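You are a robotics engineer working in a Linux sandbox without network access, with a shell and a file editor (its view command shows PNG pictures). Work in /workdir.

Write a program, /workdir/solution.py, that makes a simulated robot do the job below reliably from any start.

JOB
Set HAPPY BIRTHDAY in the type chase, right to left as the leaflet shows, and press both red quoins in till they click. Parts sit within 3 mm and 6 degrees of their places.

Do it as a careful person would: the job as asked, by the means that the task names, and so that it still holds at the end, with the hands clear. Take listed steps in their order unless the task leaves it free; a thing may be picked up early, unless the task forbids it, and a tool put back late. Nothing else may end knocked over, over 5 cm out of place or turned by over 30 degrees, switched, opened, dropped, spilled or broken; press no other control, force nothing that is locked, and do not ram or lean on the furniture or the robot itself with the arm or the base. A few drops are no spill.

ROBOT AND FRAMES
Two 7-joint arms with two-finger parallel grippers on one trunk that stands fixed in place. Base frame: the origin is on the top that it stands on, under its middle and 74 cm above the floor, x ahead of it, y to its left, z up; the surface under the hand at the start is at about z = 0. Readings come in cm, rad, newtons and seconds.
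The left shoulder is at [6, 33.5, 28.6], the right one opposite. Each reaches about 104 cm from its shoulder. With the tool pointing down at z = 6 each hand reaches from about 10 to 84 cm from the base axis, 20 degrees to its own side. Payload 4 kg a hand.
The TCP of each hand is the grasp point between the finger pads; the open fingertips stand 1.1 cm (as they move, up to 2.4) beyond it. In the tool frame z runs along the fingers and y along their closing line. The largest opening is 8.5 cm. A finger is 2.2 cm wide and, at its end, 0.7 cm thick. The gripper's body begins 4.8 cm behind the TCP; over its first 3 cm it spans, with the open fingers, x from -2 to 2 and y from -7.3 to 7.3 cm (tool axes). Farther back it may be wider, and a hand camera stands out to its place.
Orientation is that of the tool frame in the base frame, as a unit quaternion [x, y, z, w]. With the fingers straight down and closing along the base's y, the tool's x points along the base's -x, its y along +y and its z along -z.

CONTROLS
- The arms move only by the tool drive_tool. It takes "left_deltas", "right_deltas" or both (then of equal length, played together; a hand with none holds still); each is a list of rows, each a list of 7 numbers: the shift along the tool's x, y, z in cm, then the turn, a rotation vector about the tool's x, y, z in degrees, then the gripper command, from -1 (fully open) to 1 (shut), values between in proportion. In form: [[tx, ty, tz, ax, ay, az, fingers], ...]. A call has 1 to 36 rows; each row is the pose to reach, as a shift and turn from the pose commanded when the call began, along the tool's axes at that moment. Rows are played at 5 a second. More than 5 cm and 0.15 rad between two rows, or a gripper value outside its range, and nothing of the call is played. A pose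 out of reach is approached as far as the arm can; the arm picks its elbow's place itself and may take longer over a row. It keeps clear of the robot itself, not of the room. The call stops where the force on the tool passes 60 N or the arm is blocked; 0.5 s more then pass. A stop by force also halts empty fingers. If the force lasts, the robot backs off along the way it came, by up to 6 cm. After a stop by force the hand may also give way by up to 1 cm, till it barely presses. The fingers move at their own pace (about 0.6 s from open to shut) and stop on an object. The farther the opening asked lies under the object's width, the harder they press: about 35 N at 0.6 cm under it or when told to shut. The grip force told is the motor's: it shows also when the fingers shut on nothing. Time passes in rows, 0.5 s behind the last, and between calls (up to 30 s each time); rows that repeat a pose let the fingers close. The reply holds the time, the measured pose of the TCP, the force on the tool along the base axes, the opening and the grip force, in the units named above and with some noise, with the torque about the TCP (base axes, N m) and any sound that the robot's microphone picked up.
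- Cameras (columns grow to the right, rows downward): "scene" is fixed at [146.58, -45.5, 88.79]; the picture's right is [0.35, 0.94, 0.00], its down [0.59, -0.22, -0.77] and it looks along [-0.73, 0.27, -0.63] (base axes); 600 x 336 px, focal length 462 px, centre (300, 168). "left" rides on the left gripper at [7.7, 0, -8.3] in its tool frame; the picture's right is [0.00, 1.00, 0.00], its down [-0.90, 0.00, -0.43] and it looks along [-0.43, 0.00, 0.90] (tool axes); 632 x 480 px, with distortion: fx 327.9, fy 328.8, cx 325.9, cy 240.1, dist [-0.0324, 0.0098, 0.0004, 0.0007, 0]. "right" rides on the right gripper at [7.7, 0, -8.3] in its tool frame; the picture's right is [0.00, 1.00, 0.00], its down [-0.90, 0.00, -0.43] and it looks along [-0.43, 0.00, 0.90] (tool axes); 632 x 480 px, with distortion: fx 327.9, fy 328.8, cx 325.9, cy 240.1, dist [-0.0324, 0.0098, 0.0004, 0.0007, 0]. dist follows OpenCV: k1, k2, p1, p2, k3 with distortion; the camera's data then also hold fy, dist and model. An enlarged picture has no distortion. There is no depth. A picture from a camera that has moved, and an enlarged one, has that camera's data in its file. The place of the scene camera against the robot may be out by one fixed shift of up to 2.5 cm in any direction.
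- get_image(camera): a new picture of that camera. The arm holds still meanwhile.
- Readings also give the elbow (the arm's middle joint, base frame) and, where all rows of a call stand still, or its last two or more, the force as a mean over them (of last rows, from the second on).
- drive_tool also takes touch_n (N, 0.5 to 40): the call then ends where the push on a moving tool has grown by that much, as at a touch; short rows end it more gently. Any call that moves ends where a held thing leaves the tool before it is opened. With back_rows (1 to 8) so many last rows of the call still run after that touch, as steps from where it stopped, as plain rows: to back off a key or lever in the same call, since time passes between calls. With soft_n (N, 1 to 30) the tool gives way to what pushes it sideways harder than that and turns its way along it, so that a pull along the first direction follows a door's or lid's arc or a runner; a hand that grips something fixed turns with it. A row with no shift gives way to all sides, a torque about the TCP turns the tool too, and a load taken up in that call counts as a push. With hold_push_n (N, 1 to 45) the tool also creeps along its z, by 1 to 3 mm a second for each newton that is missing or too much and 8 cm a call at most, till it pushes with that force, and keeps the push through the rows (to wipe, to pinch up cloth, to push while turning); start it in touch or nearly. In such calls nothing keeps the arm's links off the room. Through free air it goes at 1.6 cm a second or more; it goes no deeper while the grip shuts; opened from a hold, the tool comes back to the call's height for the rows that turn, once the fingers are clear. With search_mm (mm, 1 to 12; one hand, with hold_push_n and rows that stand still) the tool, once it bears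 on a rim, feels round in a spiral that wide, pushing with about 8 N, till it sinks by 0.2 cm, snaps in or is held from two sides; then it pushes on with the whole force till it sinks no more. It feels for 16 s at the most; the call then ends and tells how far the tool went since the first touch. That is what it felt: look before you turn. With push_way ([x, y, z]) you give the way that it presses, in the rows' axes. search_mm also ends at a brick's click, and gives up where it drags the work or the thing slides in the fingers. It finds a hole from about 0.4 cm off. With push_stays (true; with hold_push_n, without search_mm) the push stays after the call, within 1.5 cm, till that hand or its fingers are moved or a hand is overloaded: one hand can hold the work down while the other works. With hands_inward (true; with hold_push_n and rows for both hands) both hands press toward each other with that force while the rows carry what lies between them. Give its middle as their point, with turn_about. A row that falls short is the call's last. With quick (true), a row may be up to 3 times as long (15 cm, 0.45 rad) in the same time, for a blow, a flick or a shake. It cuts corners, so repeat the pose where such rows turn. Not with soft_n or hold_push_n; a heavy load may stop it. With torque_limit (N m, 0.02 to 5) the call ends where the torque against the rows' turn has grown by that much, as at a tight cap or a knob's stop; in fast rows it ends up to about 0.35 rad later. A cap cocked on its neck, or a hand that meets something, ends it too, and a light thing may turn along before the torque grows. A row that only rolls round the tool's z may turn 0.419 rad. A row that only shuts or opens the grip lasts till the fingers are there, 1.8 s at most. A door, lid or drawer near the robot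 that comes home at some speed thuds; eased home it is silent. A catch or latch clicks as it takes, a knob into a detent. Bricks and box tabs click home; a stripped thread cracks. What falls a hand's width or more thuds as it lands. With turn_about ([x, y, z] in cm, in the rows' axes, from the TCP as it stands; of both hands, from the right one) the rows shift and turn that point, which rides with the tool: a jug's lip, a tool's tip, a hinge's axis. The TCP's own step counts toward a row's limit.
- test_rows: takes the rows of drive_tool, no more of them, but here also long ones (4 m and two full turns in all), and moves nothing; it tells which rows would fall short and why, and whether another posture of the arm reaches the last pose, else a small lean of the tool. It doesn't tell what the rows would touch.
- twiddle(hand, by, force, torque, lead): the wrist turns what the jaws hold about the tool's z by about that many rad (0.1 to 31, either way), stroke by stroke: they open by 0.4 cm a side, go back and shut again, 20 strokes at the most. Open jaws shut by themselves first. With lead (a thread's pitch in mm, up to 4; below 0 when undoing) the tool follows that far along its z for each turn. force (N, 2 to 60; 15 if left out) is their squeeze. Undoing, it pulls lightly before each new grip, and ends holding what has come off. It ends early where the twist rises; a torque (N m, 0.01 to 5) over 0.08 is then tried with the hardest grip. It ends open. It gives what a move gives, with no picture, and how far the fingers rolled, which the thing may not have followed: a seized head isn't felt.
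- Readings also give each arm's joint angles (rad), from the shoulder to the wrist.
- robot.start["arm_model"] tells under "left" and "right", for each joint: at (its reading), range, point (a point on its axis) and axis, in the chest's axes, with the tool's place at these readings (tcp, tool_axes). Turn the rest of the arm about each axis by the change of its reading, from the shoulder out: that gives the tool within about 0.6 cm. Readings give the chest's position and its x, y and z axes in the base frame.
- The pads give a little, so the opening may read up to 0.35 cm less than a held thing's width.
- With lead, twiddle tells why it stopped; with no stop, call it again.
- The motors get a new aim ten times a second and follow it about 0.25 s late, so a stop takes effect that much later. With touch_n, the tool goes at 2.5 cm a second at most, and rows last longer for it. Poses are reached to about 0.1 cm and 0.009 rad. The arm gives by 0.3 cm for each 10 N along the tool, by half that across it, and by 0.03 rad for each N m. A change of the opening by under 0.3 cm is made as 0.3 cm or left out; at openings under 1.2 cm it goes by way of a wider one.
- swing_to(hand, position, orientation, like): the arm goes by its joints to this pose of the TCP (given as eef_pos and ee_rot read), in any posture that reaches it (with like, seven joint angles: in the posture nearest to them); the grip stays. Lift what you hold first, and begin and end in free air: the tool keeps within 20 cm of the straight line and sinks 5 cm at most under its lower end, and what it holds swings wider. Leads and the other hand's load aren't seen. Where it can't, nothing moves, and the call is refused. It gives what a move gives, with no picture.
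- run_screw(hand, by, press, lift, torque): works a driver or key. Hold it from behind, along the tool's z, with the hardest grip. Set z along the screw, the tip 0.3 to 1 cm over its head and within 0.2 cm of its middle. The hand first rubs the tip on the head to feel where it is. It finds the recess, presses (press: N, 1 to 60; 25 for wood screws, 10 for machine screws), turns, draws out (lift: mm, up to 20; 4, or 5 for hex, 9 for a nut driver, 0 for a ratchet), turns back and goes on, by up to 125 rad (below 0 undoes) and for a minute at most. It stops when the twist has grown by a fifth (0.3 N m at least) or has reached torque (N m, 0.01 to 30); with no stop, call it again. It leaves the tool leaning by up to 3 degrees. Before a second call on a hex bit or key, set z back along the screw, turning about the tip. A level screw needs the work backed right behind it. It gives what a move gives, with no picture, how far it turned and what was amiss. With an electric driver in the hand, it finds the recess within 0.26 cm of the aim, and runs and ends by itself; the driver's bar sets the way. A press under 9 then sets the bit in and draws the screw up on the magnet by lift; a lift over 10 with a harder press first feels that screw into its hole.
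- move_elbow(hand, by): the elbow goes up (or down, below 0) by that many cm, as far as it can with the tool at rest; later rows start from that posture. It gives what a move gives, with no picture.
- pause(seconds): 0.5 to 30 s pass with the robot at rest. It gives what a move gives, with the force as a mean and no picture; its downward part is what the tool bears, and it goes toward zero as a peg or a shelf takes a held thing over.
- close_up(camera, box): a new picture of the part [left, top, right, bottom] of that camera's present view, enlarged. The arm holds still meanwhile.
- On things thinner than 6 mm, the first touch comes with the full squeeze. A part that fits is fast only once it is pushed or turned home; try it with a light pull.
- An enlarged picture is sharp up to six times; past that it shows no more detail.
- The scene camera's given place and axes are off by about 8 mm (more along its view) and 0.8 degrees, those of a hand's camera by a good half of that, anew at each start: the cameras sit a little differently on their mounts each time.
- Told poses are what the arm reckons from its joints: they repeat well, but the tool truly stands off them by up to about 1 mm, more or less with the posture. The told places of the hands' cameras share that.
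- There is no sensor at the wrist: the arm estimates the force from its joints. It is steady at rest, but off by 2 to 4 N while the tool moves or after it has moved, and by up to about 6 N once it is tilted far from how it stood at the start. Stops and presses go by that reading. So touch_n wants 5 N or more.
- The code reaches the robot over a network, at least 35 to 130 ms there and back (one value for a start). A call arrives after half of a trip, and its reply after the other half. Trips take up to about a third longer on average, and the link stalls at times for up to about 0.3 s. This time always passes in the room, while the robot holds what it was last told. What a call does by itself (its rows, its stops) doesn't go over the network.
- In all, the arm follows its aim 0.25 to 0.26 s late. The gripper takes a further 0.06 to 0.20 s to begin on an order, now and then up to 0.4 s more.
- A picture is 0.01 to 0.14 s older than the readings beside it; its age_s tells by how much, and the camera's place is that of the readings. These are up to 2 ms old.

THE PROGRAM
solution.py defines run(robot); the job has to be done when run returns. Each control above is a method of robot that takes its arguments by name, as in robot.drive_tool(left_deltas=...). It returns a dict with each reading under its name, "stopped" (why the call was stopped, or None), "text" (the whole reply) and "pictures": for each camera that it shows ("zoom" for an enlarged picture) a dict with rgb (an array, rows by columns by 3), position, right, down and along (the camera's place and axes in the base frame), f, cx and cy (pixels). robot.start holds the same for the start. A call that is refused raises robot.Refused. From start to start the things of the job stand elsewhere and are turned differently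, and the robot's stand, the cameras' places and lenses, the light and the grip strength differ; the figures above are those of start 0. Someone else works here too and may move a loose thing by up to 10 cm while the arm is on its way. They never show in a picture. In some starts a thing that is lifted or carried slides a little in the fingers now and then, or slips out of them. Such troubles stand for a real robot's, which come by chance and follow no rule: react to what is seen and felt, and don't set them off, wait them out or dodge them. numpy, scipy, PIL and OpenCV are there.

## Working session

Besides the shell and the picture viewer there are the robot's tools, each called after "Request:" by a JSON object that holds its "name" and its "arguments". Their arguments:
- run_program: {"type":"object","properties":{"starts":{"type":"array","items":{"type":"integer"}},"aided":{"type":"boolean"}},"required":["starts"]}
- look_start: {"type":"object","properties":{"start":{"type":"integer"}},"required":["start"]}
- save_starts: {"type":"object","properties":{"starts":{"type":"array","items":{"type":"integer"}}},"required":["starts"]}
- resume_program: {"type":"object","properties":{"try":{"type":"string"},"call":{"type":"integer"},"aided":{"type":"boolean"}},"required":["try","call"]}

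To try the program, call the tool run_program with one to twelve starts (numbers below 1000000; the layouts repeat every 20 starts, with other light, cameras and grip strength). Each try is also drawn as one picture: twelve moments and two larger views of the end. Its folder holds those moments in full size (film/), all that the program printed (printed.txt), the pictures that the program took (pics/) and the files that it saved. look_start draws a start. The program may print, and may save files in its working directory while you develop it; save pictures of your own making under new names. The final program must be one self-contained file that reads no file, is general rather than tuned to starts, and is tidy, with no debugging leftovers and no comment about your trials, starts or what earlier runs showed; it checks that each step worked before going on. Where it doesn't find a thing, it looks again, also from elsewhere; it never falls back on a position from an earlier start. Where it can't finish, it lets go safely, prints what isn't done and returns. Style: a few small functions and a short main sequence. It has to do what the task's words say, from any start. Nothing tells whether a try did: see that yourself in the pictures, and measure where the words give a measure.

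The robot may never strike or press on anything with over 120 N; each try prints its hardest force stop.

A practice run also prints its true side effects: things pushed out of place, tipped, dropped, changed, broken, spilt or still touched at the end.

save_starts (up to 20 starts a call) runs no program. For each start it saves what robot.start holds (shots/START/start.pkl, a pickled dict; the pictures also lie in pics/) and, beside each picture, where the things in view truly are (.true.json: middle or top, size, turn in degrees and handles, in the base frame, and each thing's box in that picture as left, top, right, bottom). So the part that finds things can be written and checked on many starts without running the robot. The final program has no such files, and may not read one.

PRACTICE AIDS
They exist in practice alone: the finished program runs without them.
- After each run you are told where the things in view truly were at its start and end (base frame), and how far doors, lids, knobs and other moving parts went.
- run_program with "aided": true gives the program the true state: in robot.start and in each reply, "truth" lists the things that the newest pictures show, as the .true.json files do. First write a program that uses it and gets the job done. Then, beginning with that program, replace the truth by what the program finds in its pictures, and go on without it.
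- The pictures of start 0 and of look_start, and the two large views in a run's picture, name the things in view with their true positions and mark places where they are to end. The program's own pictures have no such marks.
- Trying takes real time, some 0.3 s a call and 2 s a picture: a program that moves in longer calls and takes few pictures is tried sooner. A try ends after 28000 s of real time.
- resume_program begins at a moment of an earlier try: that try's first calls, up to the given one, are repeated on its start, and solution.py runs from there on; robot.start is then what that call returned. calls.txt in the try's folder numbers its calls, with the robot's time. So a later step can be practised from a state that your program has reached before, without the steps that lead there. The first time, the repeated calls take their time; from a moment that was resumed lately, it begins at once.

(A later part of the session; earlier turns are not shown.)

Request:
{"name": "run_program", "arguments": {"starts": [340,341,342,343,344,345,346,347,348,349]}}

```text
start 340: the program ran to its end; ended at 682 s after 484 calls; force stops 0; side effects: none; picture: runs/058_start340/film.png
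truly, at the start (base frame, cm): wooden letter h block middle [53.6, -17.4, 1.2], turned 104.0 degrees; wooden letter a block middle [60.6, -16.0, 1.2], turned 124.0 degrees; wooden letter p block middle [64.0, 5.0, 1.2], turned 53.0 degrees; wooden letter p block middle [50.2, 5.9, 1.2], turned -25.0 degrees; wooden letter y block middle [77.7, 8.6, 1.2], turned 82.0 degrees; wooden letter b block middle [79.6, -13.1, 1.2], turned -168.0 degrees; wooden letter i block middle [35.6, -16.1, 1.2], turned 114.0 degrees; wooden letter r block middle [92.4, -6.4, 1.2], turned -128.0 degrees; wooden letter t block middle [41.2, -23.3, 1.2], turned -17.0 degrees; wooden letter h block middle [57.0, 10.3, 1.2], turned -163.0 degrees; wooden letter d block middle [17.3, -1.0, 1.2], turned -176.0 degrees; wooden letter a block middle [41.9, -3.1, 1.2], turned -6.0 degrees; wooden letter y block middle [29.2, 8.4, 1.2], turned 34.0 degrees; red quoin middle [71.9, 1.3, 1.0], turned -169.0 degrees; red quoin middle [77.8, -30.4, 1.0], turned -63.0 degrees; type leaflet middle [55.7, 25.5, 13.3], turned 4.0 degrees
truly, at the end (base frame, cm): wooden letter h block middle [59.7, -3.2, 2.0], turned 0.0 degrees; wooden letter a block middle [52.1, -8.8, 2.0], turned 0.0 degrees; wooden letter p block middle [54.3, -3.2, 2.0], turned 0.0 degrees; wooden letter p block middle [55.9, -3.2, 2.0], turned 0.0 degrees; wooden letter y block middle [50.1, -8.8, 2.0], turned 0.0 degrees; wooden letter b block middle [62.2, -8.8, 2.0], turned 0.0 degrees; wooden letter i block middle [60.8, -8.8, 2.0], turned 0.0 degrees; wooden letter r block middle [59.5, -8.8, 2.0], turned 0.0 degrees; wooden letter t block middle [57.7, -8.8, 2.0], turned 0.0 degrees; wooden letter h block middle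 [55.9, -8.8, 2.0], turned 0.0 degrees; wooden letter d block middle [54.1, -8.8, 2.0], turned 0.0 degrees; wooden letter a block middle [57.8, -3.2, 2.0], turned 0.0 degrees; wooden letter y block middle [52.4, -3.2, 2.0], turned 0.0 degrees; red quoin middle [50.4, -3.2, 1.8], turned 0.0 degrees; red quoin middle [47.9, -8.8, 1.8], turned 0.0 degrees; type leaflet middle [55.7, 25.5, 13.3], turned 4.0 degrees

start 341: the program ran to its end; ended at 716 s after 493 calls; force stops 0; side effects: none; picture: runs/058_start341/film.png
truly, at the start (base frame, cm): wooden letter h block middle [52.3, 6.9, 1.2], turned 109.0 degrees; wooden letter a block middle [83.9, -1.0, 1.2], turned -59.0 degrees; wooden letter p block middle [28.3, 16.6, 1.2], turned 29.0 degrees; wooden letter p block middle [26.8, 8.3, 1.2], turned 175.0 degrees; wooden letter y block middle [65.5, 4.1, 1.2], turned -1.0 degrees; wooden letter b block middle [79.6, -18.2, 1.2], turned 57.0 degrees; wooden letter i block middle [28.3, -17.5, 1.2], turned -103.0 degrees; wooden letter r block middle [82.7, 5.9, 1.2], turned -55.0 degrees; wooden letter t block middle [38.5, 2.3, 1.2], turned -120.0 degrees; wooden letter h block middle [67.2, -15.0, 1.2], turned 74.0 degrees; wooden letter d block middle [30.4, -3.2, 1.2], turned -103.0 degrees; wooden letter a block middle [59.0, 9.0, 1.2], turned -90.0 degrees; wooden letter y block middle [34.9, -8.8, 1.2], turned -123.0 degrees; red quoin middle [55.4, -29.3, 1.0], turned 138.0 degrees; red quoin middle [73.4, -16.2, 1.0], turned 130.0 degrees; type leaflet middle [54.3, 25.6, 13.3], turned 12.0 degrees
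truly, at the end (base frame, cm): wooden letter h block middle [55.9, -8.8, 2.0], turned 0.0 degrees; wooden letter a block middle [52.1, -8.8, 2.0], turned 0.0 degrees; wooden letter p block middle [54.3, -3.2, 2.0], turned 0.0 degrees; wooden letter p block middle [55.9, -3.2, 2.0], turned 0.0 degrees; wooden letter y block middle [50.0, -8.8, 2.0], turned 0.0 degrees; wooden letter b block middle [62.2, -8.8, 2.0], turned 0.0 degrees; wooden letter i block middle [60.8, -8.8, 2.0], turned 180.0 degrees; wooden letter r block middle [59.4, -8.8, 2.0], turned 0.0 degrees; wooden letter t block middle [57.7, -8.8, 2.0], turned 0.0 degrees; wooden letter h block middle [59.7, -3.2, 2.0], turned 0.0 degrees; wooden letter d block middle [54.0, -8.8, 2.0], turned 0.0 degrees; wooden letter a block middle [57.8, -3.3, 2.0], turned 0.0 degrees; wooden letter y block middle [52.4, -3.2, 2.0], turned 0.0 degrees; red quoin middle [50.4, -3.2, 1.8], turned 180.0 degrees; red quoin middle [47.9, -8.8, 1.8], turned 180.0 degrees; type leaflet middle [54.3, 25.6, 13.3], turned 12.0 degrees

start 342: the program ran to its end; ended at 740 s after 486 calls; force stops 0; side effects: none; picture: runs/058_start342/film.png
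truly, at the start (base frame, cm): wooden letter h block middle [58.9, 6.0, 1.2], turned 38.0 degrees; wooden letter a block middle [63.6, 6.5, 1.2], turned -143.0 degrees; wooden letter p block middle [16.6, -13.5, 1.2], turned -156.0 degrees; wooden letter p block middle [63.8, -14.0, 1.2], turned -152.0 degrees; wooden letter y block middle [87.9, 4.1, 1.2], turned 8.0 degrees; wooden letter b block middle [94.2, 1.0, 1.2], turned 67.0 degrees; wooden letter i block middle [48.3, 1.2, 1.2], turned 85.0 degrees; wooden letter r block middle [57.6, -26.4, 1.2], turned 46.0 degrees; wooden letter t block middle [45.6, -19.3, 1.2], turned 44.0 degrees; wooden letter h block middle [40.8, -7.9, 1.2], turned 177.0 degrees; wooden letter d block middle [31.9, -10.9, 1.2], turned -106.0 degrees; wooden letter a block middle [45.9, -24.3, 1.2], turned 155.0 degrees; wooden letter y block middle [25.1, 0.0, 1.2], turned 147.0 degrees; red quoin middle [80.7, -4.7, 1.0], turned -165.0 degrees; red quoin middle [77.1, -14.4, 1.0], turned 148.0 degrees; type leaflet middle [62.2, 23.8, 13.3], turned -13.0 degrees
truly, at the end (base frame, cm): wooden letter h block middle [55.9, -8.8, 2.0], turned 0.0 degrees; wooden letter a block middle [52.1, -8.8, 2.0], turned 0.0 degrees; wooden letter p block middle [55.9, -3.2, 2.0], turned 0.0 degrees; wooden letter p block middle [54.3, -3.2, 2.0], turned 0.0 degrees; wooden letter y block middle [50.0, -8.8, 2.0], turned 0.0 degrees; wooden letter b block middle [62.2, -8.8, 2.0], turned 0.0 degrees; wooden letter i block middle [60.9, -8.8, 2.0], turned -180.0 degrees; wooden letter r block middle [59.5, -8.8, 2.0], turned 0.0 degrees; wooden letter t block middle [57.7, -8.8, 2.0], turned 0.0 degrees; wooden letter h block middle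 [59.7, -3.2, 2.0], turned 0.0 degrees; wooden letter d block middle [54.0, -8.8, 2.0], turned 0.0 degrees; wooden letter a block middle [57.8, -3.2, 2.0], turned 0.0 degrees; wooden letter y block middle [52.5, -3.2, 2.0], turned 0.0 degrees; red quoin middle [47.9, -8.8, 1.8], turned 180.0 degrees; red quoin middle [50.4, -3.2, 1.8], turned 0.0 degrees; type leaflet middle [62.2, 23.8, 13.3], turned -13.0 degrees

start 343: the program ran to its end; ended at 771 s after 502 calls; force stops 0; side effects: none; picture: runs/058_start343/film.png
truly, at the start (base frame, cm): wooden letter h block middle [58.4, -18.9, 1.2], turned 74.0 degrees; wooden letter a block middle [75.2, -0.3, 1.2], turned -93.0 degrees; wooden letter p block middle [14.7, -13.3, 1.2], turned -142.0 degrees; wooden letter p block middle [41.4, -21.4, 1.2], turned -140.0 degrees; wooden letter y block middle [85.2, 3.2, 1.2], turned 116.0 degrees; wooden letter b block middle [56.6, -24.4, 1.2], turned -168.0 degrees; wooden letter i block middle [30.0, -14.3, 1.2], turned 2.0 degrees; wooden letter r block middle [50.9, -16.1, 1.2], turned -115.0 degrees; wooden letter t block middle [65.1, 3.5, 1.2], turned 91.0 degrees; wooden letter h block middle [73.3, -23.7, 1.2], turned 47.0 degrees; wooden letter d block middle [56.7, 3.2, 1.2], turned 78.0 degrees; wooden letter a block middle [41.7, 1.9, 1.2], turned -158.0 degrees; wooden letter y block middle [40.1, -11.5, 1.2], turned 123.0 degrees; red quoin middle [71.7, 3.9, 1.0], turned -124.0 degrees; red quoin middle [76.4, 7.2, 1.0], turned 161.0 degrees; type leaflet middle [46.6, 18.0, 13.3], turned 1.0 degrees
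truly, at the end (base frame, cm): wooden letter h block middle [59.7, -3.2, 2.0], turned 0.0 degrees; wooden letter a block middle [52.1, -8.8, 2.0], turned 0.0 degrees; wooden letter p block middle [54.3, -3.2, 2.0], turned 0.0 degrees; wooden letter p block middle [55.9, -3.2, 2.0], turned 0.0 degrees; wooden letter y block middle [50.0, -8.8, 2.0], turned 0.0 degrees; wooden letter b block middle [62.2, -8.8, 2.0], turned 0.0 degrees; wooden letter i block middle [60.8, -8.8, 2.0], turned 0.0 degrees; wooden letter r block middle [59.4, -8.8, 2.0], turned 0.0 degrees; wooden letter t block middle [57.7, -8.8, 2.0], turned 0.0 degrees; wooden letter h block middle [55.9, -8.8, 2.0], turned 0.0 degrees; wooden letter d block middle [54.0, -8.8, 2.0], turned 0.0 degrees; wooden letter a block middle [57.8, -3.2, 2.0], turned 0.0 degrees; wooden letter y block middle [52.5, -3.2, 2.0], turned 0.0 degrees; red quoin middle [50.4, -3.2, 1.8], turned -180.0 degrees; red quoin middle [47.9, -8.8, 1.8], turned 0.0 degrees; type leaflet middle [46.6, 18.0, 13.3], turned 1.0 degrees

start 344: the program ran to its end; ended at 809 s after 484 calls; force stops 0; side effects: none; picture: runs/058_start344/film.png
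truly, at the start (base frame, cm): wooden letter h block middle [43.9, -16.0, 1.2], turned 46.0 degrees; wooden letter a block middle [39.7, -28.2, 1.2], turned 143.0 degrees; wooden letter p block middle [18.7, -14.4, 1.2], turned -128.0 degrees; wooden letter p block middle [34.1, 28.5, 1.2], turned -134.0 degrees; wooden letter y block middle [17.5, -9.7, 1.2], turned -136.0 degrees; wooden letter b block middle [34.6, -29.3, 1.2], turned 78.0 degrees; wooden letter r block middle [8.6, -11.5, 1.2], turned -4.0 degrees; wooden letter t block middle [34.7, 11.3, 1.2], turned -41.0 degrees; wooden letter h block middle [20.7, -36.7, 1.2], turned -129.0 degrees; wooden letter d block middle [16.1, 16.3, 1.2], turned 143.0 degrees; wooden letter a block middle [11.0, 5.3, 1.2], turned -7.0 degrees; wooden letter y block middle [22.6, 12.2, 1.2], turned 27.0 degrees; red quoin middle [14.0, -16.2, 1.0], turned -109.0 degrees; red quoin middle [14.3, -28.9, 1.0], turned -109.0 degrees; type leaflet middle [59.7, -4.1, 13.3], turned -91.0 degrees; wooden letter e block middle [23.1, -27.3, 1.2], turned -88.0 degrees
truly, at the end (base frame, cm): wooden letter h block middle [31.8, -14.7, 2.0], turned -90.0 degrees; wooden letter a block middle [26.2, -7.1, 2.0], turned -90.0 degrees; wooden letter p block middle [31.8, -10.9, 2.0], turned -90.0 degrees; wooden letter p block middle [31.8, -9.3, 2.0], turned -90.0 degrees; wooden letter y block middle [31.8, -7.5, 2.0], turned -90.0 degrees; wooden letter b block middle [26.2, -17.2, 2.0], turned -90.0 degrees; wooden letter i block middle [26.2, -15.9, 2.0], turned 90.0 degrees; wooden letter r block middle [26.2, -14.5, 2.0], turned -90.0 degrees; wooden letter t block middle [26.2, -12.7, 2.0], turned -90.0 degrees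; wooden letter h block middle [26.2, -10.9, 2.0], turned -90.0 degrees; wooden letter d block middle [26.2, -9.1, 2.0], turned -90.0 degrees; wooden letter a block middle [31.8, -12.8, 2.0], turned -90.0 degrees; wooden letter y block middle [26.2, -5.0, 2.0], turned -91.0 degrees; red quoin middle [31.8, -5.4, 1.8], turned -90.0 degrees; red quoin middle [26.2, -2.9, 1.8], turned -90.0 degrees

start 345: the program ran to its end; ended at 999 s after 574 calls; force stops 0; side effects: none; picture: runs/058_start345/film.png
truly, at the start (base frame, cm): wooden letter h block middle [22.9, 19.4, 1.2], turned -144.0 degrees; wooden letter a block middle [41.6, -3.8, 1.2], turned 11.0 degrees; wooden letter p block middle [34.4, 13.5, 1.2], turned 10.0 degrees; wooden letter p block middle [38.4, 27.8, 1.2], turned -164.0 degrees; wooden letter y block middle [15.7, -7.5, 1.2], turned -60.0 degrees; wooden letter b block middle [42.2, -19.0, 1.2], turned 128.0 degrees; wooden letter i block middle [33.8, 35.7, 1.2], turned 55.0 degrees; wooden letter r block middle [11.9, -18.4, 1.2], turned 12.0 degrees; wooden letter t block middle [28.4, 32.3, 1.2], turned 168.0 degrees; wooden letter h block middle [34.6, -21.8, 1.2], turned 126.0 degrees; wooden letter d block middle [25.6, 11.8, 1.2], turned 153.0 degrees; wooden letter a block middle [29.7, 25.2, 1.2], turned -110.0 degrees; wooden letter y block middle [36.1, 8.6, 1.2], turned -50.0 degrees; red quoin middle [27.8, -28.6, 1.0], turned 178.0 degrees; red quoin middle [23.3, -37.0, 1.0], turned -105.0 degrees; type leaflet middle [58.6, -6.1, 13.3], turned -86.0 degrees
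truly, at the end (base frame, cm): wooden letter h block middle [31.8, -9.7, 2.0], turned -90.0 degrees; wooden letter a block middle [26.2, -2.1, 2.0], turned -90.0 degrees; wooden letter p block middle [31.8, -5.9, 2.0], turned -90.0 degrees; wooden letter p block middle [31.8, -4.3, 2.0], turned -90.0 degrees; wooden letter y block middle [26.2, -0.1, 2.0], turned -90.0 degrees; wooden letter b block middle [26.2, -12.2, 2.0], turned -90.0 degrees; wooden letter i block middle [26.2, -10.9, 2.0], turned -90.0 degrees; wooden letter r block middle [26.2, -9.5, 2.0], turned -90.0 degrees; wooden letter t block middle [26.2, -7.7, 2.0], turned -90.0 degrees; wooden letter h block middle [26.2, -5.9, 2.0], turned -90.0 degrees; wooden letter d block middle [26.2, -4.0, 2.0], turned -90.0 degrees; wooden letter a block middle [31.8, -7.8, 2.0], turned -90.0 degrees; wooden letter y block middle [31.8, -2.4, 2.0], turned -90.0 degrees; red quoin middle [31.8, -0.4, 1.8], turned 90.0 degrees; red quoin middle [26.2, 2.1, 1.8], turned 90.0 degrees

start 346: the program ran to its end; ended at 647 s after 446 calls; force stops 0; side effects: none; picture: runs/058_start346/film.png
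truly, at the start (base frame, cm): wooden letter h block middle [26.9, -7.1, 1.2], turned -177.0 degrees; wooden letter a block middle [80.1, -5.9, 1.2], turned -12.0 degrees; wooden letter p block middle [66.9, 2.1, 1.2], turned 85.0 degrees; wooden letter p block middle [38.9, -3.9, 1.2], turned -179.0 degrees; wooden letter y block middle [37.2, 4.0, 1.2], turned -166.0 degrees; wooden letter b block middle [55.7, -21.1, 1.2], turned 129.0 degrees; wooden letter i block middle [36.9, -19.3, 1.2], turned -26.0 degrees; wooden letter r block middle [68.8, -6.1, 1.2], turned -177.0 degrees; wooden letter t block middle [48.2, -18.5, 1.2], turned 85.0 degrees; wooden letter h block middle [86.6, 4.3, 1.2], turned 133.0 degrees; wooden letter d block middle [20.9, 8.1, 1.2], turned -168.0 degrees; wooden letter a block middle [56.6, 6.8, 1.2], turned -38.0 degrees; wooden letter y block middle [50.6, 1.6, 1.2], turned -79.0 degrees; red quoin middle [72.5, 0.3, 1.0], turned 67.0 degrees; red quoin middle [71.8, -27.8, 1.0], turned -104.0 degrees; type leaflet middle [61.3, 24.0, 13.3], turned -12.0 degrees
truly, at the end (base frame, cm): wooden letter h block middle [59.7, -3.2, 2.0], turned 0.0 degrees; wooden letter a block middle [52.1, -8.8, 2.0], turned 0.0 degrees; wooden letter p block middle [54.3, -3.2, 2.0], turned 0.0 degrees; wooden letter p block middle [55.9, -3.2, 2.0], turned 0.0 degrees; wooden letter y block middle [52.5, -3.2, 2.0], turned 0.0 degrees; wooden letter b block middle [62.2, -8.9, 2.0], turned 0.0 degrees; wooden letter i block middle [60.8, -8.8, 2.0], turned 180.0 degrees; wooden letter r block middle [59.4, -8.8, 2.0], turned 0.0 degrees; wooden letter t block middle [57.7, -8.8, 2.0], turned 0.0 degrees; wooden letter h block middle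 [55.9, -8.8, 2.0], turned 0.0 degrees; wooden letter d block middle [54.0, -8.8, 2.0], turned 0.0 degrees; wooden letter a block middle [57.8, -3.2, 2.0], turned 0.0 degrees; wooden letter y block middle [50.0, -8.8, 2.0], turned 0.0 degrees; red quoin middle [50.4, -3.2, 1.8], turned -180.0 degrees; red quoin middle [47.9, -8.8, 1.8], turned -180.0 degrees; type leaflet middle [61.3, 24.0, 13.3], turned -12.0 degrees

start 347: the program ran to its end; ended at 700 s after 467 calls; force stops 0; side effects: none; picture: runs/058_start347/film.png
truly, at the start (base frame, cm): wooden letter h block middle [56.9, -26.5, 1.2], turned 96.0 degrees; wooden letter a block middle [66.2, 6.3, 1.2], turned 97.0 degrees; wooden letter p block middle [19.2, -4.5, 1.2], turned -176.0 degrees; wooden letter p block middle [59.4, 6.9, 1.2], turned 139.0 degrees; wooden letter y block middle [81.0, -6.7, 1.2], turned -28.0 degrees; wooden letter b block middle [66.7, 1.6, 1.2], turned -166.0 degrees; wooden letter i block middle [43.0, -7.1, 1.2], turned 157.0 degrees; wooden letter r block middle [77.4, 0.6, 1.2], turned -92.0 degrees; wooden letter t block middle [36.0, 2.9, 1.2], turned 83.0 degrees; wooden letter h block middle [86.6, -8.9, 1.2], turned -115.0 degrees; wooden letter d block middle [40.9, 0.6, 1.2], turned -31.0 degrees; wooden letter a block middle [52.8, 7.3, 1.2], turned -34.0 degrees; wooden letter y block middle [26.3, -7.0, 1.2], turned -161.0 degrees; red quoin middle [72.1, -4.7, 1.0], turned -26.0 degrees; red quoin middle [68.6, -27.6, 1.0], turned 130.0 degrees; type leaflet middle [58.7, 22.2, 13.3], turned -2.0 degrees
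truly, at the end (base frame, cm): wooden letter h block middle [55.9, -8.8, 2.0], turned 0.0 degrees; wooden letter a block middle [52.0, -8.8, 2.0], turned 0.0 degrees; wooden letter p block middle [54.3, -3.2, 2.0], turned 0.0 degrees; wooden letter p block middle [55.9, -3.2, 2.0], turned 0.0 degrees; wooden letter y block middle [50.0, -8.8, 2.0], turned 0.0 degrees; wooden letter b block middle [62.2, -8.8, 2.0], turned 0.0 degrees; wooden letter i block middle [60.8, -8.8, 2.0], turned 180.0 degrees; wooden letter r block middle [59.4, -8.8, 2.0], turned 0.0 degrees; wooden letter t block middle [57.7, -8.8, 2.0], turned 0.0 degrees; wooden letter h block middle [59.7, -3.2, 2.0], turned 0.0 degrees; wooden letter d block middle [54.0, -8.8, 2.0], turned 0.0 degrees; wooden letter a block middle [57.8, -3.2, 2.0], turned 0.0 degrees; wooden letter y block middle [52.5, -3.2, 2.0], turned 0.0 degrees; red quoin middle [50.4, -3.2, 1.8], turned 0.0 degrees; red quoin middle [47.9, -8.8, 1.8], turned 0.0 degrees; type leaflet middle [58.7, 22.2, 13.3], turned -2.0 degrees

start 348: the program ran to its end; ended at 710 s after 460 calls; force stops 0; side effects: none; picture: runs/058_start348/film.png
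truly, at the start (base frame, cm): wooden letter h block middle [30.8, -1.9, 1.2], turned 137.0 degrees; wooden letter a block middle [73.4, 0.4, 1.2], turned -116.0 degrees; wooden letter p block middle [35.3, -11.6, 1.2], turned -86.0 degrees; wooden letter p block middle [45.1, 7.2, 1.2], turned 65.0 degrees; wooden letter y block middle [69.4, 6.3, 1.2], turned 179.0 degrees; wooden letter b block middle [78.2, -13.4, 1.2], turned 58.0 degrees; wooden letter i block middle [47.0, -19.7, 1.2], turned -23.0 degrees; wooden letter r block middle [90.4, -5.0, 1.2], turned 173.0 degrees; wooden letter t block middle [29.1, 2.7, 1.2], turned 70.0 degrees; wooden letter h block middle [59.6, 4.6, 1.2], turned 92.0 degrees; wooden letter d block middle [55.2, 8.4, 1.2], turned 96.0 degrees; wooden letter a block middle [20.3, 1.3, 1.2], turned -74.0 degrees; wooden letter y block middle [31.8, 16.8, 1.2], turned -105.0 degrees; red quoin middle [55.5, -15.7, 1.0], turned 89.0 degrees; red quoin middle [77.9, -5.8, 1.0], turned -80.0 degrees; type leaflet middle [58.7, 23.0, 13.3], turned -3.0 degrees
truly, at the end (base frame, cm): wooden letter h block middle [55.9, -8.8, 2.0], turned 0.0 degrees; wooden letter a block middle [57.8, -3.2, 2.0], turned 0.0 degrees; wooden letter p block middle [55.9, -3.2, 2.0], turned 0.0 degrees; wooden letter p block middle [54.3, -3.2, 2.0], turned 0.0 degrees; wooden letter y block middle [52.4, -3.2, 2.0], turned 0.0 degrees; wooden letter b block middle [62.2, -8.8, 2.0], turned 0.0 degrees; wooden letter i block middle [60.8, -8.8, 2.0], turned 0.0 degrees; wooden letter r block middle [59.4, -8.8, 2.0], turned 0.0 degrees; wooden letter t block middle [57.7, -8.8, 2.0], turned 0.0 degrees; wooden letter h block middle [59.7,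 -3.2, 2.0], turned 0.0 degrees; wooden letter d block middle [54.0, -8.8, 2.0], turned 0.0 degrees; wooden letter a block middle [52.1, -8.8, 2.0], turned 0.0 degrees; wooden letter y block middle [50.0, -8.8, 2.0], turned 0.0 degrees; red quoin middle [50.4, -3.2, 1.8], turned 0.0 degrees; red quoin middle [47.9, -8.8, 1.8], turned 0.0 degrees; type leaflet middle [58.7, 23.0, 13.3], turned -3.0 degrees

start 349: the program ran to its end; ended at 663 s after 438 calls; force stops 0; side effects: none; picture: runs/058_start349/film.png
truly, at the start (base frame, cm): wooden letter h block middle [39.3, -8.9, 1.2], turned -18.0 degrees; wooden letter a block middle [40.6, -17.7, 1.2], turned -18.0 degrees; wooden letter p block middle [57.8, -22.8, 1.2], turned 49.0 degrees; wooden letter p block middle [52.0, -21.4, 1.2], turned 162.0 degrees; wooden letter y block middle [39.9, -0.5, 1.2], turned 132.0 degrees; wooden letter b block middle [71.9, 2.5, 1.2], turned -161.0 degrees; wooden letter i block middle [18.5, -14.2, 1.2], turned 109.0 degrees; wooden letter r block middle [86.1, -5.9, 1.2], turned 16.0 degrees; wooden letter t block middle [22.8, -0.5, 1.2], turned -62.0 degrees; wooden letter h block middle [87.8, -21.7, 1.2], turned -109.0 degrees; wooden letter d block middle [34.7, -10.3, 1.2], turned 125.0 degrees; wooden letter a block middle [34.4, 2.4, 1.2], turned -85.0 degrees; wooden letter y block middle [32.6, -16.9, 1.2], turned -29.0 degrees; red quoin middle [63.9, -15.0, 1.0], turned -71.0 degrees; red quoin middle [79.6, -1.9, 1.0], turned 144.0 degrees; type leaflet middle [42.8, 21.1, 13.3], turned 7.0 degrees
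truly, at the end (base frame, cm): wooden letter h block middle [59.7, -3.2, 2.0], turned 0.0 degrees; wooden letter a block middle [57.8, -3.2, 2.0], turned 0.0 degrees; wooden letter p block middle [54.3, -3.2, 2.0], turned 0.0 degrees; wooden letter p block middle [55.9, -3.2, 2.0], turned 0.0 degrees; wooden letter y block middle [52.4, -3.2, 2.0], turned 0.0 degrees; wooden letter b block middle [62.2, -8.8, 2.0], turned 0.0 degrees; wooden letter i block middle [60.8, -8.8, 2.0], turned 0.0 degrees; wooden letter r block middle [59.4, -8.8, 2.0], turned 0.0 degrees; wooden letter t block middle [57.7, -8.8, 2.0], turned 0.0 degrees; wooden letter h block middle [55.9, -8.8, 2.0], turned 0.0 degrees; wooden letter d block middle [54.0, -8.8, 2.0], turned 0.0 degrees; wooden letter a block middle [52.0, -8.8, 2.0], turned 0.0 degrees; wooden letter y block middle [50.0, -8.8, 2.0], turned 0.0 degrees; red quoin middle [50.4, -3.2, 1.8], turned 0.0 degrees; red quoin middle [47.9, -8.8, 1.8], turned -180.0 degrees; type leaflet middle [42.8, 21.1, 13.3], turned 7.0 degrees
```

```bash
cd /workdir && cmp solution.py old/solution_058.py && echo "same as tested"; cat runs/058_start*/printed.txt | wc -c; ls runs | tail -3
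```

```text
same as tested
0
058_start347
058_start348
058_start349
```

Request:
{"name": "run_program", "arguments": {"starts": [350,351,352,353,354,355,356,357,358,359]}}

```text
start 350: the program ran to its end; ended at 718 s after 504 calls; force stops 0; side effects: none; picture: runs/059_start350/film.png
truly, at the start (base frame, cm): wooden letter h block middle [29.9, 9.4, 1.2], turned -54.0 degrees; wooden letter a block middle [78.4, -28.2, 1.2], turned 96.0 degrees; wooden letter p block middle [62.9, 3.6, 1.2], turned 49.0 degrees; wooden letter p block middle [22.2, -14.3, 1.2], turned 88.0 degrees; wooden letter y block middle [85.0, -5.9, 1.2], turned 72.0 degrees; wooden letter b block middle [67.5, -11.2, 1.2], turned 112.0 degrees; wooden letter i block middle [41.6, -22.7, 1.2], turned 64.0 degrees; wooden letter r block middle [70.3, -0.8, 1.2], turned -12.0 degrees; wooden letter t block middle [54.0, -21.9, 1.2], turned -137.0 degrees; wooden letter h block middle [56.9, 6.9, 1.2], turned 160.0 degrees; wooden letter d block middle [37.9, 4.0, 1.2], turned -110.0 degrees; wooden letter a block middle [32.5, -3.8, 1.2], turned 29.0 degrees; wooden letter y block middle [21.8, 2.0, 1.2], turned 13.0 degrees; red quoin middle [69.5, 5.6, 1.0], turned 60.0 degrees; red quoin middle [78.3, -7.1, 1.0], turned 130.0 degrees; type leaflet middle [62.7, 21.2, 13.3], turned -3.0 degrees
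truly, at the end (base frame, cm): wooden letter h block middle [59.7, -3.2, 2.0], turned 0.0 degrees; wooden letter a block middle [52.1, -8.8, 2.0], turned 0.0 degrees; wooden letter p block middle [54.3, -3.2, 2.0], turned 0.0 degrees; wooden letter p block middle [55.9, -3.2, 2.0], turned 0.0 degrees; wooden letter y block middle [50.1, -8.8, 2.0], turned 0.0 degrees; wooden letter b block middle [62.2, -8.8, 2.0], turned 0.0 degrees; wooden letter i block middle [60.8, -8.8, 2.0], turned 180.0 degrees; wooden letter r block middle [59.5, -8.8, 2.0], turned 0.0 degrees; wooden letter t block middle [57.7, -8.8, 2.0], turned 0.0 degrees; wooden letter h block middle [55.9, -8.8, 2.0], turned 0.0 degrees; wooden letter d block middle [54.1, -8.8, 2.0], turned 0.0 degrees; wooden letter a block middle [57.8, -3.2, 2.0], turned 0.0 degrees; wooden letter y block middle [52.5, -3.2, 2.0], turned 0.0 degrees; red quoin middle [50.4, -3.2, 1.8], turned 0.0 degrees; red quoin middle [47.9, -8.8, 1.8], turned 179.0 degrees; type leaflet middle [62.7, 21.2, 13.3], turned -3.0 degrees

start 351: the program ran to its end; ended at 906 s after 543 calls; force stops 0; side effects: none; picture: runs/059_start351/film.png
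truly, at the start (base frame, cm): wooden letter h block middle [20.9, -11.5, 1.2], turned 158.0 degrees; wooden letter a block middle [42.2, -29.6, 1.2], turned -171.0 degrees; wooden letter p block middle [22.0, 12.9, 1.2], turned -76.0 degrees; wooden letter p block middle [39.2, 21.8, 1.2], turned -158.0 degrees; wooden letter y block middle [15.8, -24.0, 1.2], turned -87.0 degrees; wooden letter b block middle [31.1, -42.8, 1.2], turned 153.0 degrees; wooden letter i block middle [35.6, 29.0, 1.2], turned -104.0 degrees; wooden letter r block middle [32.0, -21.1, 1.2], turned 74.0 degrees; wooden letter t block middle [28.2, 13.7, 1.2], turned 19.0 degrees; wooden letter h block middle [13.9, -5.2, 1.2], turned 133.0 degrees; wooden letter d block middle [18.9, -1.4, 1.2], turned 130.0 degrees; wooden letter a block middle [12.0, 5.4, 1.2], turned -141.0 degrees; wooden letter y block middle [25.3, 34.6, 1.2], turned 91.0 degrees; red quoin middle [36.5, -24.1, 1.0], turned 128.0 degrees; red quoin middle [17.5, -30.3, 1.0], turned 9.0 degrees; type leaflet middle [56.7, 0.9, 13.3], turned -78.0 degrees
truly, at the end (base frame, cm): wooden letter h block middle [26.2, -5.9, 2.0], turned -90.0 degrees; wooden letter a block middle [26.2, -2.1, 2.0], turned -90.0 degrees; wooden letter p block middle [31.8, -5.9, 2.0], turned -90.0 degrees; wooden letter p block middle [31.8, -4.3, 2.0], turned -90.0 degrees; wooden letter y block middle [26.2, 0.0, 2.0], turned -90.0 degrees; wooden letter b block middle [26.2, -12.2, 2.0], turned -90.0 degrees; wooden letter i block middle [26.2, -10.9, 2.0], turned -90.0 degrees; wooden letter r block middle [26.2, -9.5, 2.0], turned -90.0 degrees; wooden letter t block middle [26.2, -7.7, 2.0], turned -90.0 degrees; wooden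 letter h block middle [31.8, -9.7, 2.0], turned -90.0 degrees; wooden letter d block middle [26.2, -4.1, 2.0], turned -90.0 degrees; wooden letter a block middle [31.8, -7.8, 2.0], turned -90.0 degrees; wooden letter y block middle [31.8, -2.5, 2.0], turned -90.0 degrees; red quoin middle [31.8, -0.4, 1.8], turned 90.0 degrees; red quoin middle [26.2, 2.1, 1.8], turned -90.0 degrees

start 352: the program ran to its end; ended at 933 s after 650 calls; force stops 0; side effects: none; picture: runs/059_start352/film.png
truly, at the start (base frame, cm): wooden letter h block middle [54.7, 4.3, 1.2], turned 23.0 degrees; wooden letter a block middle [47.0, 1.6, 1.2], turned -6.0 degrees; wooden letter p block middle [22.6, -4.6, 1.2], turned 14.0 degrees; wooden letter p block middle [24.2, 6.5, 1.2], turned 3.0 degrees; wooden letter y block middle [77.6, 4.0, 1.2], turned -121.0 degrees; wooden letter b block middle [62.7, -30.2, 1.2], turned 67.0 degrees; wooden letter i block middle [39.3, -3.3, 1.2], turned -7.0 degrees; wooden letter r block middle [87.0, 11.2, 1.2], turned -139.0 degrees; wooden letter t block middle [33.9, -20.4, 1.2], turned -35.0 degrees; wooden letter h block middle [41.8, -12.3, 1.2], turned -147.0 degrees; wooden letter d block middle [44.6, -25.6, 1.2], turned 21.0 degrees; wooden letter a block middle [35.5, -10.1, 1.2], turned 58.0 degrees; wooden letter y block middle [30.7, -5.9, 1.2], turned 124.0 degrees; red quoin middle [59.2, -15.0, 1.0], turned 40.0 degrees; red quoin middle [83.8, -13.2, 1.0], turned 123.0 degrees; type leaflet middle [58.9, 21.9, 13.3], turned -3.0 degrees
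truly, at the end (base frame, cm): wooden letter h block middle [55.9, -8.8, 2.0], turned 0.0 degrees; wooden letter a block middle [57.8, -3.2, 2.0], turned 0.0 degrees; wooden letter p block middle [54.3, -3.2, 2.0], turned 0.0 degrees; wooden letter p block middle [55.9, -3.2, 2.0], turned 0.0 degrees; wooden letter y block middle [50.0, -8.8, 2.0], turned 0.0 degrees; wooden letter b block middle [62.2, -8.8, 2.0], turned 0.0 degrees; wooden letter i block middle [60.8, -8.8, 2.0], turned 0.0 degrees; wooden letter r block middle [59.4, -8.8, 2.0], turned 0.0 degrees; wooden letter t block middle [57.7, -8.8, 2.0], turned 0.0 degrees; wooden letter h block middle [59.7, -3.2, 2.0], turned 0.0 degrees; wooden letter d block middle [54.0, -8.8, 2.0], turned 0.0 degrees; wooden letter a block middle [52.0, -8.8, 2.0], turned 0.0 degrees; wooden letter y block middle [52.5, -3.2, 2.0], turned 0.0 degrees; red quoin middle [50.4, -3.2, 1.8], turned 0.0 degrees; red quoin middle [47.9, -8.8, 1.8], turned -180.0 degrees; type leaflet middle [58.9, 21.9, 13.3], turned -3.0 degrees

start 353: the program ran to its end; ended at 842 s after 514 calls; force stops 0; side effects: none; picture: runs/059_start353/film.png
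truly, at the start (base frame, cm): wooden letter h block middle [33.1, 24.2, 1.2], turned 83.0 degrees; wooden letter a block middle [28.4, -22.5, 1.2], turned -18.0 degrees; wooden letter p block middle [8.9, 14.9, 1.2], turned -78.0 degrees; wooden letter p block middle [12.9, -4.7, 1.2], turned -34.0 degrees; wooden letter y block middle [44.2, -4.8, 1.2], turned 95.0 degrees; wooden letter b block middle [30.4, -36.0, 1.2], turned 174.0 degrees; wooden letter i block middle [39.2, 17.5, 1.2], turned 137.0 degrees; wooden letter r block middle [39.9, -25.0, 1.2], turned -11.0 degrees; wooden letter t block middle [27.2, 34.0, 1.2], turned 30.0 degrees; wooden letter h block middle [29.3, 9.9, 1.2], turned 100.0 degrees; wooden letter d block middle [18.2, -17.2, 1.2], turned -41.0 degrees; wooden letter a block middle [10.7, 2.7, 1.2], turned -168.0 degrees; wooden letter y block middle [36.7, 7.2, 1.2], turned -53.0 degrees; red quoin middle [40.3, -19.1, 1.0], turned -169.0 degrees; red quoin middle [18.8, -23.6, 1.0], turned -80.0 degrees; type leaflet middle [60.6, -1.5, 13.3], turned -98.0 degrees
truly, at the end (base frame, cm): wooden letter h block middle [26.2, -5.9, 2.0], turned -90.0 degrees; wooden letter a block middle [26.2, -2.1, 2.0], turned -90.0 degrees; wooden letter p block middle [31.8, -4.3, 2.0], turned -90.0 degrees; wooden letter p block middle [31.8, -5.9, 2.0], turned -90.0 degrees; wooden letter y block middle [31.8, -2.4, 2.0], turned -90.0 degrees; wooden letter b block middle [26.2, -12.2, 2.0], turned -90.0 degrees; wooden letter i block middle [26.2, -10.9, 2.0], turned -90.0 degrees; wooden letter r block middle [26.2, -9.5, 2.0], turned -90.0 degrees; wooden letter t block middle [26.2, -7.7, 2.0], turned -90.0 degrees; wooden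 letter h block middle [31.8, -9.7, 2.0], turned -90.0 degrees; wooden letter d block middle [26.2, -4.0, 2.0], turned -90.0 degrees; wooden letter a block middle [31.8, -7.8, 2.0], turned -90.0 degrees; wooden letter y block middle [26.2, 0.0, 2.0], turned -89.0 degrees; red quoin middle [31.8, -0.4, 1.8], turned -90.0 degrees; red quoin middle [26.2, 2.1, 1.8], turned 90.0 degrees

start 354: the program ran to its end; ended at 875 s after 587 calls; force stops 0; side effects: none; picture: runs/059_start354/film.png
truly, at the start (base frame, cm): wooden letter h block middle [42.3, 3.2, 1.2], turned 56.0 degrees; wooden letter a block middle [71.7, -19.2, 1.2], turned 34.0 degrees; wooden letter p block middle [66.1, 7.0, 1.2], turned -109.0 degrees; wooden letter p block middle [54.4, 7.5, 1.2], turned -119.0 degrees; wooden letter y block middle [38.0, -14.4, 1.2], turned 139.0 degrees; wooden letter b block middle [78.1, -11.9, 1.2], turned 129.0 degrees; wooden letter i block middle [25.1, -6.3, 1.2], turned -134.0 degrees; wooden letter r block middle [86.2, -8.2, 1.2], turned -37.0 degrees; wooden letter t block middle [50.4, -24.5, 1.2], turned 133.0 degrees; wooden letter h block middle [62.4, -17.3, 1.2], turned 7.0 degrees; wooden letter d block middle [69.8, -0.2, 1.2], turned -10.0 degrees; wooden letter a block middle [37.5, -3.7, 1.2], turned 38.0 degrees; wooden letter y block middle [30.9, 5.0, 1.2], turned 125.0 degrees; red quoin middle [60.6, 6.6, 1.0], turned -53.0 degrees; red quoin middle [61.6, -22.1, 1.0], turned -77.0 degrees; type leaflet middle [60.4, 22.3, 13.3], turned 0.0 degrees
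truly, at the end (base frame, cm): wooden letter h block middle [59.7, -3.2, 2.0], turned 0.0 degrees; wooden letter a block middle [57.8, -3.2, 2.0], turned 0.0 degrees; wooden letter p block middle [54.3, -3.2, 2.0], turned 0.0 degrees; wooden letter p block middle [55.9, -3.2, 2.0], turned 0.0 degrees; wooden letter y block middle [50.0, -8.8, 2.0], turned 0.0 degrees; wooden letter b block middle [62.2, -8.8, 2.0], turned 0.0 degrees; wooden letter i block middle [60.8, -8.8, 2.0], turned 0.0 degrees; wooden letter r block middle [59.4, -8.8, 2.0], turned 0.0 degrees; wooden letter t block middle [57.7, -8.8, 2.0], turned 0.0 degrees; wooden letter h block middle [55.9, -8.8, 2.0], turned 0.0 degrees; wooden letter d block middle [54.0, -8.8, 2.0], turned 0.0 degrees; wooden letter a block middle [52.1, -8.8, 2.0], turned 0.0 degrees; wooden letter y block middle [52.4, -3.2, 2.0], turned 0.0 degrees; red quoin middle [50.4, -3.2, 1.8], turned 0.0 degrees; red quoin middle [47.9, -8.8, 1.8], turned 0.0 degrees; type leaflet middle [60.4, 22.3, 13.3], turned 0.0 degrees

start 355: the program ran to its end; ended at 729 s after 497 calls; force stops 0; side effects: none; picture: runs/059_start355/film.png
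truly, at the start (base frame, cm): wooden letter h block middle [46.8, -23.1, 1.2], turned -98.0 degrees; wooden letter a block middle [85.6, -12.3, 1.2], turned 158.0 degrees; wooden letter p block middle [34.2, -0.3, 1.2], turned 39.0 degrees; wooden letter p block middle [50.2, 7.0, 1.2], turned -142.0 degrees; wooden letter y block middle [75.5, 14.1, 1.2], turned 50.0 degrees; wooden letter b block middle [49.5, -13.8, 1.2], turned -37.0 degrees; wooden letter i block middle [54.6, -19.9, 1.2], turned 174.0 degrees; wooden letter r block middle [67.9, 7.3, 1.2], turned 66.0 degrees; wooden letter t block middle [31.5, -18.9, 1.2], turned -148.0 degrees; wooden letter h block middle [73.8, -4.1, 1.2], turned 73.0 degrees; wooden letter d block middle [55.6, 3.3, 1.2], turned 38.0 degrees; wooden letter a block middle [21.6, 12.8, 1.2], turned -9.0 degrees; wooden letter y block middle [27.3, -0.8, 1.2], turned 178.0 degrees; red quoin middle [73.1, 1.2, 1.0], turned -26.0 degrees; red quoin middle [81.9, -19.8, 1.0], turned -31.0 degrees; type leaflet middle [51.3, 23.3, 13.3], turned 0.0 degrees
truly, at the end (base frame, cm): wooden letter h block middle [59.7, -3.2, 2.0], turned 0.0 degrees; wooden letter a block middle [57.8, -3.2, 2.0], turned 0.0 degrees; wooden letter p block middle [55.9, -3.2, 2.0], turned 0.0 degrees; wooden letter p block middle [54.3, -3.2, 2.0], turned 0.0 degrees; wooden letter y block middle [50.0, -8.8, 2.0], turned -1.0 degrees; wooden letter b block middle [62.2, -8.8, 2.0], turned 0.0 degrees; wooden letter i block middle [60.8, -8.8, 2.0], turned 180.0 degrees; wooden letter r block middle [59.4, -8.8, 2.0], turned 0.0 degrees; wooden letter t block middle [57.7, -8.8, 2.0], turned 0.0 degrees; wooden letter h block middle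 [55.9, -8.8, 2.0], turned 0.0 degrees; wooden letter d block middle [54.0, -8.8, 2.0], turned 0.0 degrees; wooden letter a block middle [52.0, -8.8, 2.0], turned 0.0 degrees; wooden letter y block middle [52.5, -3.2, 2.0], turned 0.0 degrees; red quoin middle [50.4, -3.2, 1.8], turned 0.0 degrees; red quoin middle [47.9, -8.8, 1.8], turned 180.0 degrees; type leaflet middle [51.3, 23.3, 13.3], turned 0.0 degrees

start 356: the program ran to its end; ended at 1061 s after 629 calls; force stops 0; side effects: none; picture: runs/059_start356/film.png
truly, at the start (base frame, cm): wooden letter h block middle [39.5, -11.6, 1.2], turned 173.0 degrees; wooden letter a block middle [28.5, -21.2, 1.2], turned 36.0 degrees; wooden letter p block middle [12.0, 24.6, 1.2], turned 119.0 degrees; wooden letter p block middle [17.5, -7.7, 1.2], turned -42.0 degrees; wooden letter y block middle [49.3, -23.5, 1.2], turned -175.0 degrees; wooden letter b block middle [13.5, -26.7, 1.2], turned 37.0 degrees; wooden letter r block middle [27.5, -31.7, 1.2], turned -56.0 degrees; wooden letter h block middle [14.6, -31.2, 1.2], turned -57.0 degrees; wooden letter d block middle [19.2, 13.3, 1.2], turned -16.0 degrees; wooden letter y block middle [32.5, 13.8, 1.2], turned 142.0 degrees; red quoin middle [27.7, -13.2, 1.0], turned 61.0 degrees; red quoin middle [9.5, -22.1, 1.0], turned 57.0 degrees; type leaflet middle [57.4, 4.2, 13.3], turned -83.0 degrees; wooden letter e block middle [23.1, -17.3, 1.2], turned -88.0 degrees
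truly, at the end (base frame, cm): wooden letter h block middle [31.8, -4.7, 2.0], turned -90.0 degrees; wooden letter a block middle [26.2, 2.9, 2.0], turned -90.0 degrees; wooden letter p block middle [31.8, 0.7, 2.0], turned -90.0 degrees; wooden letter p block middle [31.8, -0.9, 2.0], turned -90.0 degrees; wooden letter y block middle [26.2, 5.0, 2.0], turned -90.0 degrees; wooden letter b block middle [26.2, -7.2, 2.0], turned -90.0 degrees; wooden letter i block middle [26.2, -5.8, 2.0], turned -90.0 degrees; wooden letter r block middle [26.2, -4.4, 2.0], turned -90.0 degrees; wooden letter t block middle [26.2, -2.7, 2.0], turned -90.0 degrees; wooden letter h block middle [26.2, -0.9, 2.0], turned -90.0 degrees; wooden letter d block middle [26.2, 1.0, 2.0], turned -90.0 degrees; wooden letter a block middle [31.8, -2.8, 2.0], turned -90.0 degrees; wooden letter y block middle [31.8, 2.5, 2.0], turned -90.0 degrees; red quoin middle [26.2, 7.1, 1.8], turned 90.0 degrees; red quoin middle [31.8, 4.6, 1.8], turned 90.0 degrees

start 357: the program ran to its end; ended at 686 s after 470 calls; force stops 0; side effects: none; picture: runs/059_start357/film.png
truly, at the start (base frame, cm): wooden letter h block middle [47.9, -15.8, 1.2], turned 103.0 degrees; wooden letter a block middle [52.2, 3.5, 1.2], turned -44.0 degrees; wooden letter p block middle [40.9, -3.8, 1.2], turned 101.0 degrees; wooden letter p block middle [57.3, 9.0, 1.2], turned 39.0 degrees; wooden letter y block middle [76.6, -7.3, 1.2], turned 6.0 degrees; wooden letter b block middle [62.5, 5.9, 1.2], turned 103.0 degrees; wooden letter i block middle [48.9, 7.8, 1.2], turned -62.0 degrees; wooden letter r block middle [86.9, -11.2, 1.2], turned 47.0 degrees; wooden letter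 t block middle [43.6, 2.5, 1.2], turned -35.0 degrees; wooden letter h block middle [72.5, 6.9, 1.2], turned -54.0 degrees; wooden letter d block middle [34.6, -11.7, 1.2], turned 169.0 degrees; wooden letter a block middle [31.4, -22.6, 1.2], turned -119.0 degrees; wooden letter y block middle [22.4, -15.8, 1.2], turned 168.0 degrees; red quoin middle [77.2, -15.4, 1.0], turned 152.0 degrees; red quoin middle [74.9, -22.3, 1.0], turned -4.0 degrees; type leaflet middle [48.5, 23.3, 13.3], turned 4.0 degrees
truly, at the end (base frame, cm): wooden letter h block middle [59.7, -3.2, 2.0], turned 0.0 degrees; wooden letter a block middle [57.8, -3.2, 2.0], turned 0.0 degrees; wooden letter p block middle [55.9, -3.2, 2.0], turned 0.0 degrees; wooden letter p block middle [54.3, -3.2, 2.0], turned 0.0 degrees; wooden letter y block middle [50.0, -8.8, 2.0], turned 0.0 degrees; wooden letter b block middle [62.2, -8.8, 2.0], turned 0.0 degrees; wooden letter i block middle [60.8, -8.8, 2.0], turned 0.0 degrees; wooden letter r block middle [59.5, -8.8, 2.0], turned 0.0 degrees; wooden letter t block middle [57.7, -8.8, 2.0], turned 0.0 degrees; wooden letter h block middle [55.9, -8.8, 2.0], turned 0.0 degrees; wooden letter d block middle [54.0, -8.8, 2.0], turned 0.0 degrees; wooden letter a block middle [52.1, -8.8, 2.0], turned 0.0 degrees; wooden letter y block middle [52.5, -3.2, 2.0], turned 0.0 degrees; red quoin middle [50.4, -3.2, 1.8], turned 180.0 degrees; red quoin middle [47.9, -8.8, 1.8], turned 180.0 degrees; type leaflet middle [48.5, 23.3, 13.3], turned 4.0 degrees

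start 358: the program ran to its end; ended at 672 s after 454 calls; force stops 0; side effects: none; picture: runs/059_start358/film.png
truly, at the start (base frame, cm): wooden letter h block middle [55.1, 2.5, 1.2], turned -97.0 degrees; wooden letter a block middle [47.4, -24.1, 1.2], turned -41.0 degrees; wooden letter p block middle [46.7, -17.7, 1.2], turned -124.0 degrees; wooden letter p block middle [23.2, 9.3, 1.2], turned 71.0 degrees; wooden letter y block middle [87.2, 3.1, 1.2], turned 54.0 degrees; wooden letter b block middle [82.6, -1.9, 1.2], turned 69.0 degrees; wooden letter i block middle [22.0, -11.0, 1.2], turned 179.0 degrees; wooden letter r block middle [69.6, -26.2, 1.2], turned 79.0 degrees; wooden letter t block middle [38.1, 7.3, 1.2], turned -173.0 degrees; wooden letter h block middle [68.4, -13.9, 1.2], turned 42.0 degrees; wooden letter d block middle [15.3, 12.8, 1.2], turned 131.0 degrees; wooden letter a block middle [29.0, -2.0, 1.2], turned 10.0 degrees; wooden letter y block middle [38.9, -7.5, 1.2], turned -87.0 degrees; red quoin middle [75.6, -3.5, 1.0], turned -107.0 degrees; red quoin middle [77.3, -9.4, 1.0], turned 67.0 degrees; type leaflet middle [55.6, 20.8, 13.3], turned 0.0 degrees
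truly, at the end (base frame, cm): wooden letter h block middle [59.7, -3.2, 2.0], turned 0.0 degrees; wooden letter a block middle [52.1, -8.8, 2.0], turned 0.0 degrees; wooden letter p block middle [55.9, -3.2, 2.0], turned 0.0 degrees; wooden letter p block middle [54.3, -3.2, 2.0], turned 0.0 degrees; wooden letter y block middle [50.1, -8.8, 2.0], turned 0.0 degrees; wooden letter b block middle [62.2, -8.8, 2.0], turned 0.0 degrees; wooden letter i block middle [60.8, -8.9, 2.0], turned 0.0 degrees; wooden letter r block middle [59.5, -8.8, 2.0], turned 0.0 degrees; wooden letter t block middle [57.7, -8.8, 2.0], turned 0.0 degrees; wooden letter h block middle [55.9, -8.8, 2.0], turned 0.0 degrees; wooden letter d block middle [54.1, -8.8, 2.0], turned 0.0 degrees; wooden letter a block middle [57.8, -3.2, 2.0], turned 0.0 degrees; wooden letter y block middle [52.4, -3.2, 2.0], turned 0.0 degrees; red quoin middle [47.9, -8.8, 1.8], turned -179.0 degrees; red quoin middle [50.4, -3.2, 1.8], turned 0.0 degrees; type leaflet middle [55.6, 20.8, 13.3], turned 0.0 degrees

start 359: the program ran to its end; ended at 672 s after 440 calls; force stops 0; side effects: none; picture: runs/059_start359/film.png
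truly, at the start (base frame, cm): wooden letter h block middle [56.3, -3.1, 1.2], turned 24.0 degrees; wooden letter a block middle [43.2, -3.2, 1.2], turned 160.0 degrees; wooden letter p block middle [79.4, 4.2, 1.2], turned -88.0 degrees; wooden letter p block middle [66.6, -10.3, 1.2], turned -57.0 degrees; wooden letter y block middle [49.6, 21.5, 1.2], turned 97.0 degrees; wooden letter b block middle [40.3, 7.2, 1.2], turned 64.0 degrees; wooden letter i block middle [61.5, -3.6, 1.2], turned -169.0 degrees; wooden letter r block middle [33.0, -6.5, 1.2], turned -125.0 degrees; wooden letter t block middle [73.5, 4.4, 1.2], turned 52.0 degrees; wooden letter h block middle [27.7, -2.4, 1.2], turned 135.0 degrees; wooden letter d block middle [73.5, 18.0, 1.2], turned -69.0 degrees; wooden letter a block middle [66.0, 26.4, 1.2], turned 39.0 degrees; wooden letter y block middle [78.3, -7.7, 1.2], turned 88.0 degrees; red quoin middle [38.9, 1.9, 1.0], turned -154.0 degrees; red quoin middle [42.0, 15.9, 1.0], turned 34.0 degrees; type leaflet middle [58.8, -24.8, 13.3], turned 180.0 degrees
truly, at the end (base frame, cm): wooden letter h block middle [50.3, 3.2, 2.0], turned -180.0 degrees; wooden letter a block middle [52.2, 3.2, 2.0], turned -180.0 degrees; wooden letter p block middle [55.8, 3.2, 2.0], turned -180.0 degrees; wooden letter p block middle [54.1, 3.2, 2.0], turned -180.0 degrees; wooden letter y block middle [57.6, 3.2, 2.0], turned -180.0 degrees; wooden letter b block middle [47.8, 8.8, 2.0], turned 180.0 degrees; wooden letter i block middle [49.1, 8.8, 2.0], turned 0.0 degrees; wooden letter r block middle [50.5, 8.8, 2.0], turned 180.0 degrees; wooden letter t block middle [52.3, 8.8, 2.0], turned 180.0 degrees; wooden letter h block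 middle [54.1, 8.8, 2.0], turned 180.0 degrees; wooden letter d block middle [55.9, 8.8, 2.0], turned 180.0 degrees; wooden letter a block middle [57.9, 8.8, 2.0], turned 180.0 degrees; wooden letter y block middle [59.9, 8.8, 2.0], turned 180.0 degrees; red quoin middle [62.1, 8.8, 1.8], turned 0.0 degrees; red quoin middle [59.6, 3.2, 1.8], turned 0.0 degrees; type leaflet middle [58.8, -24.8, 13.3], turned 180.0 degrees
```

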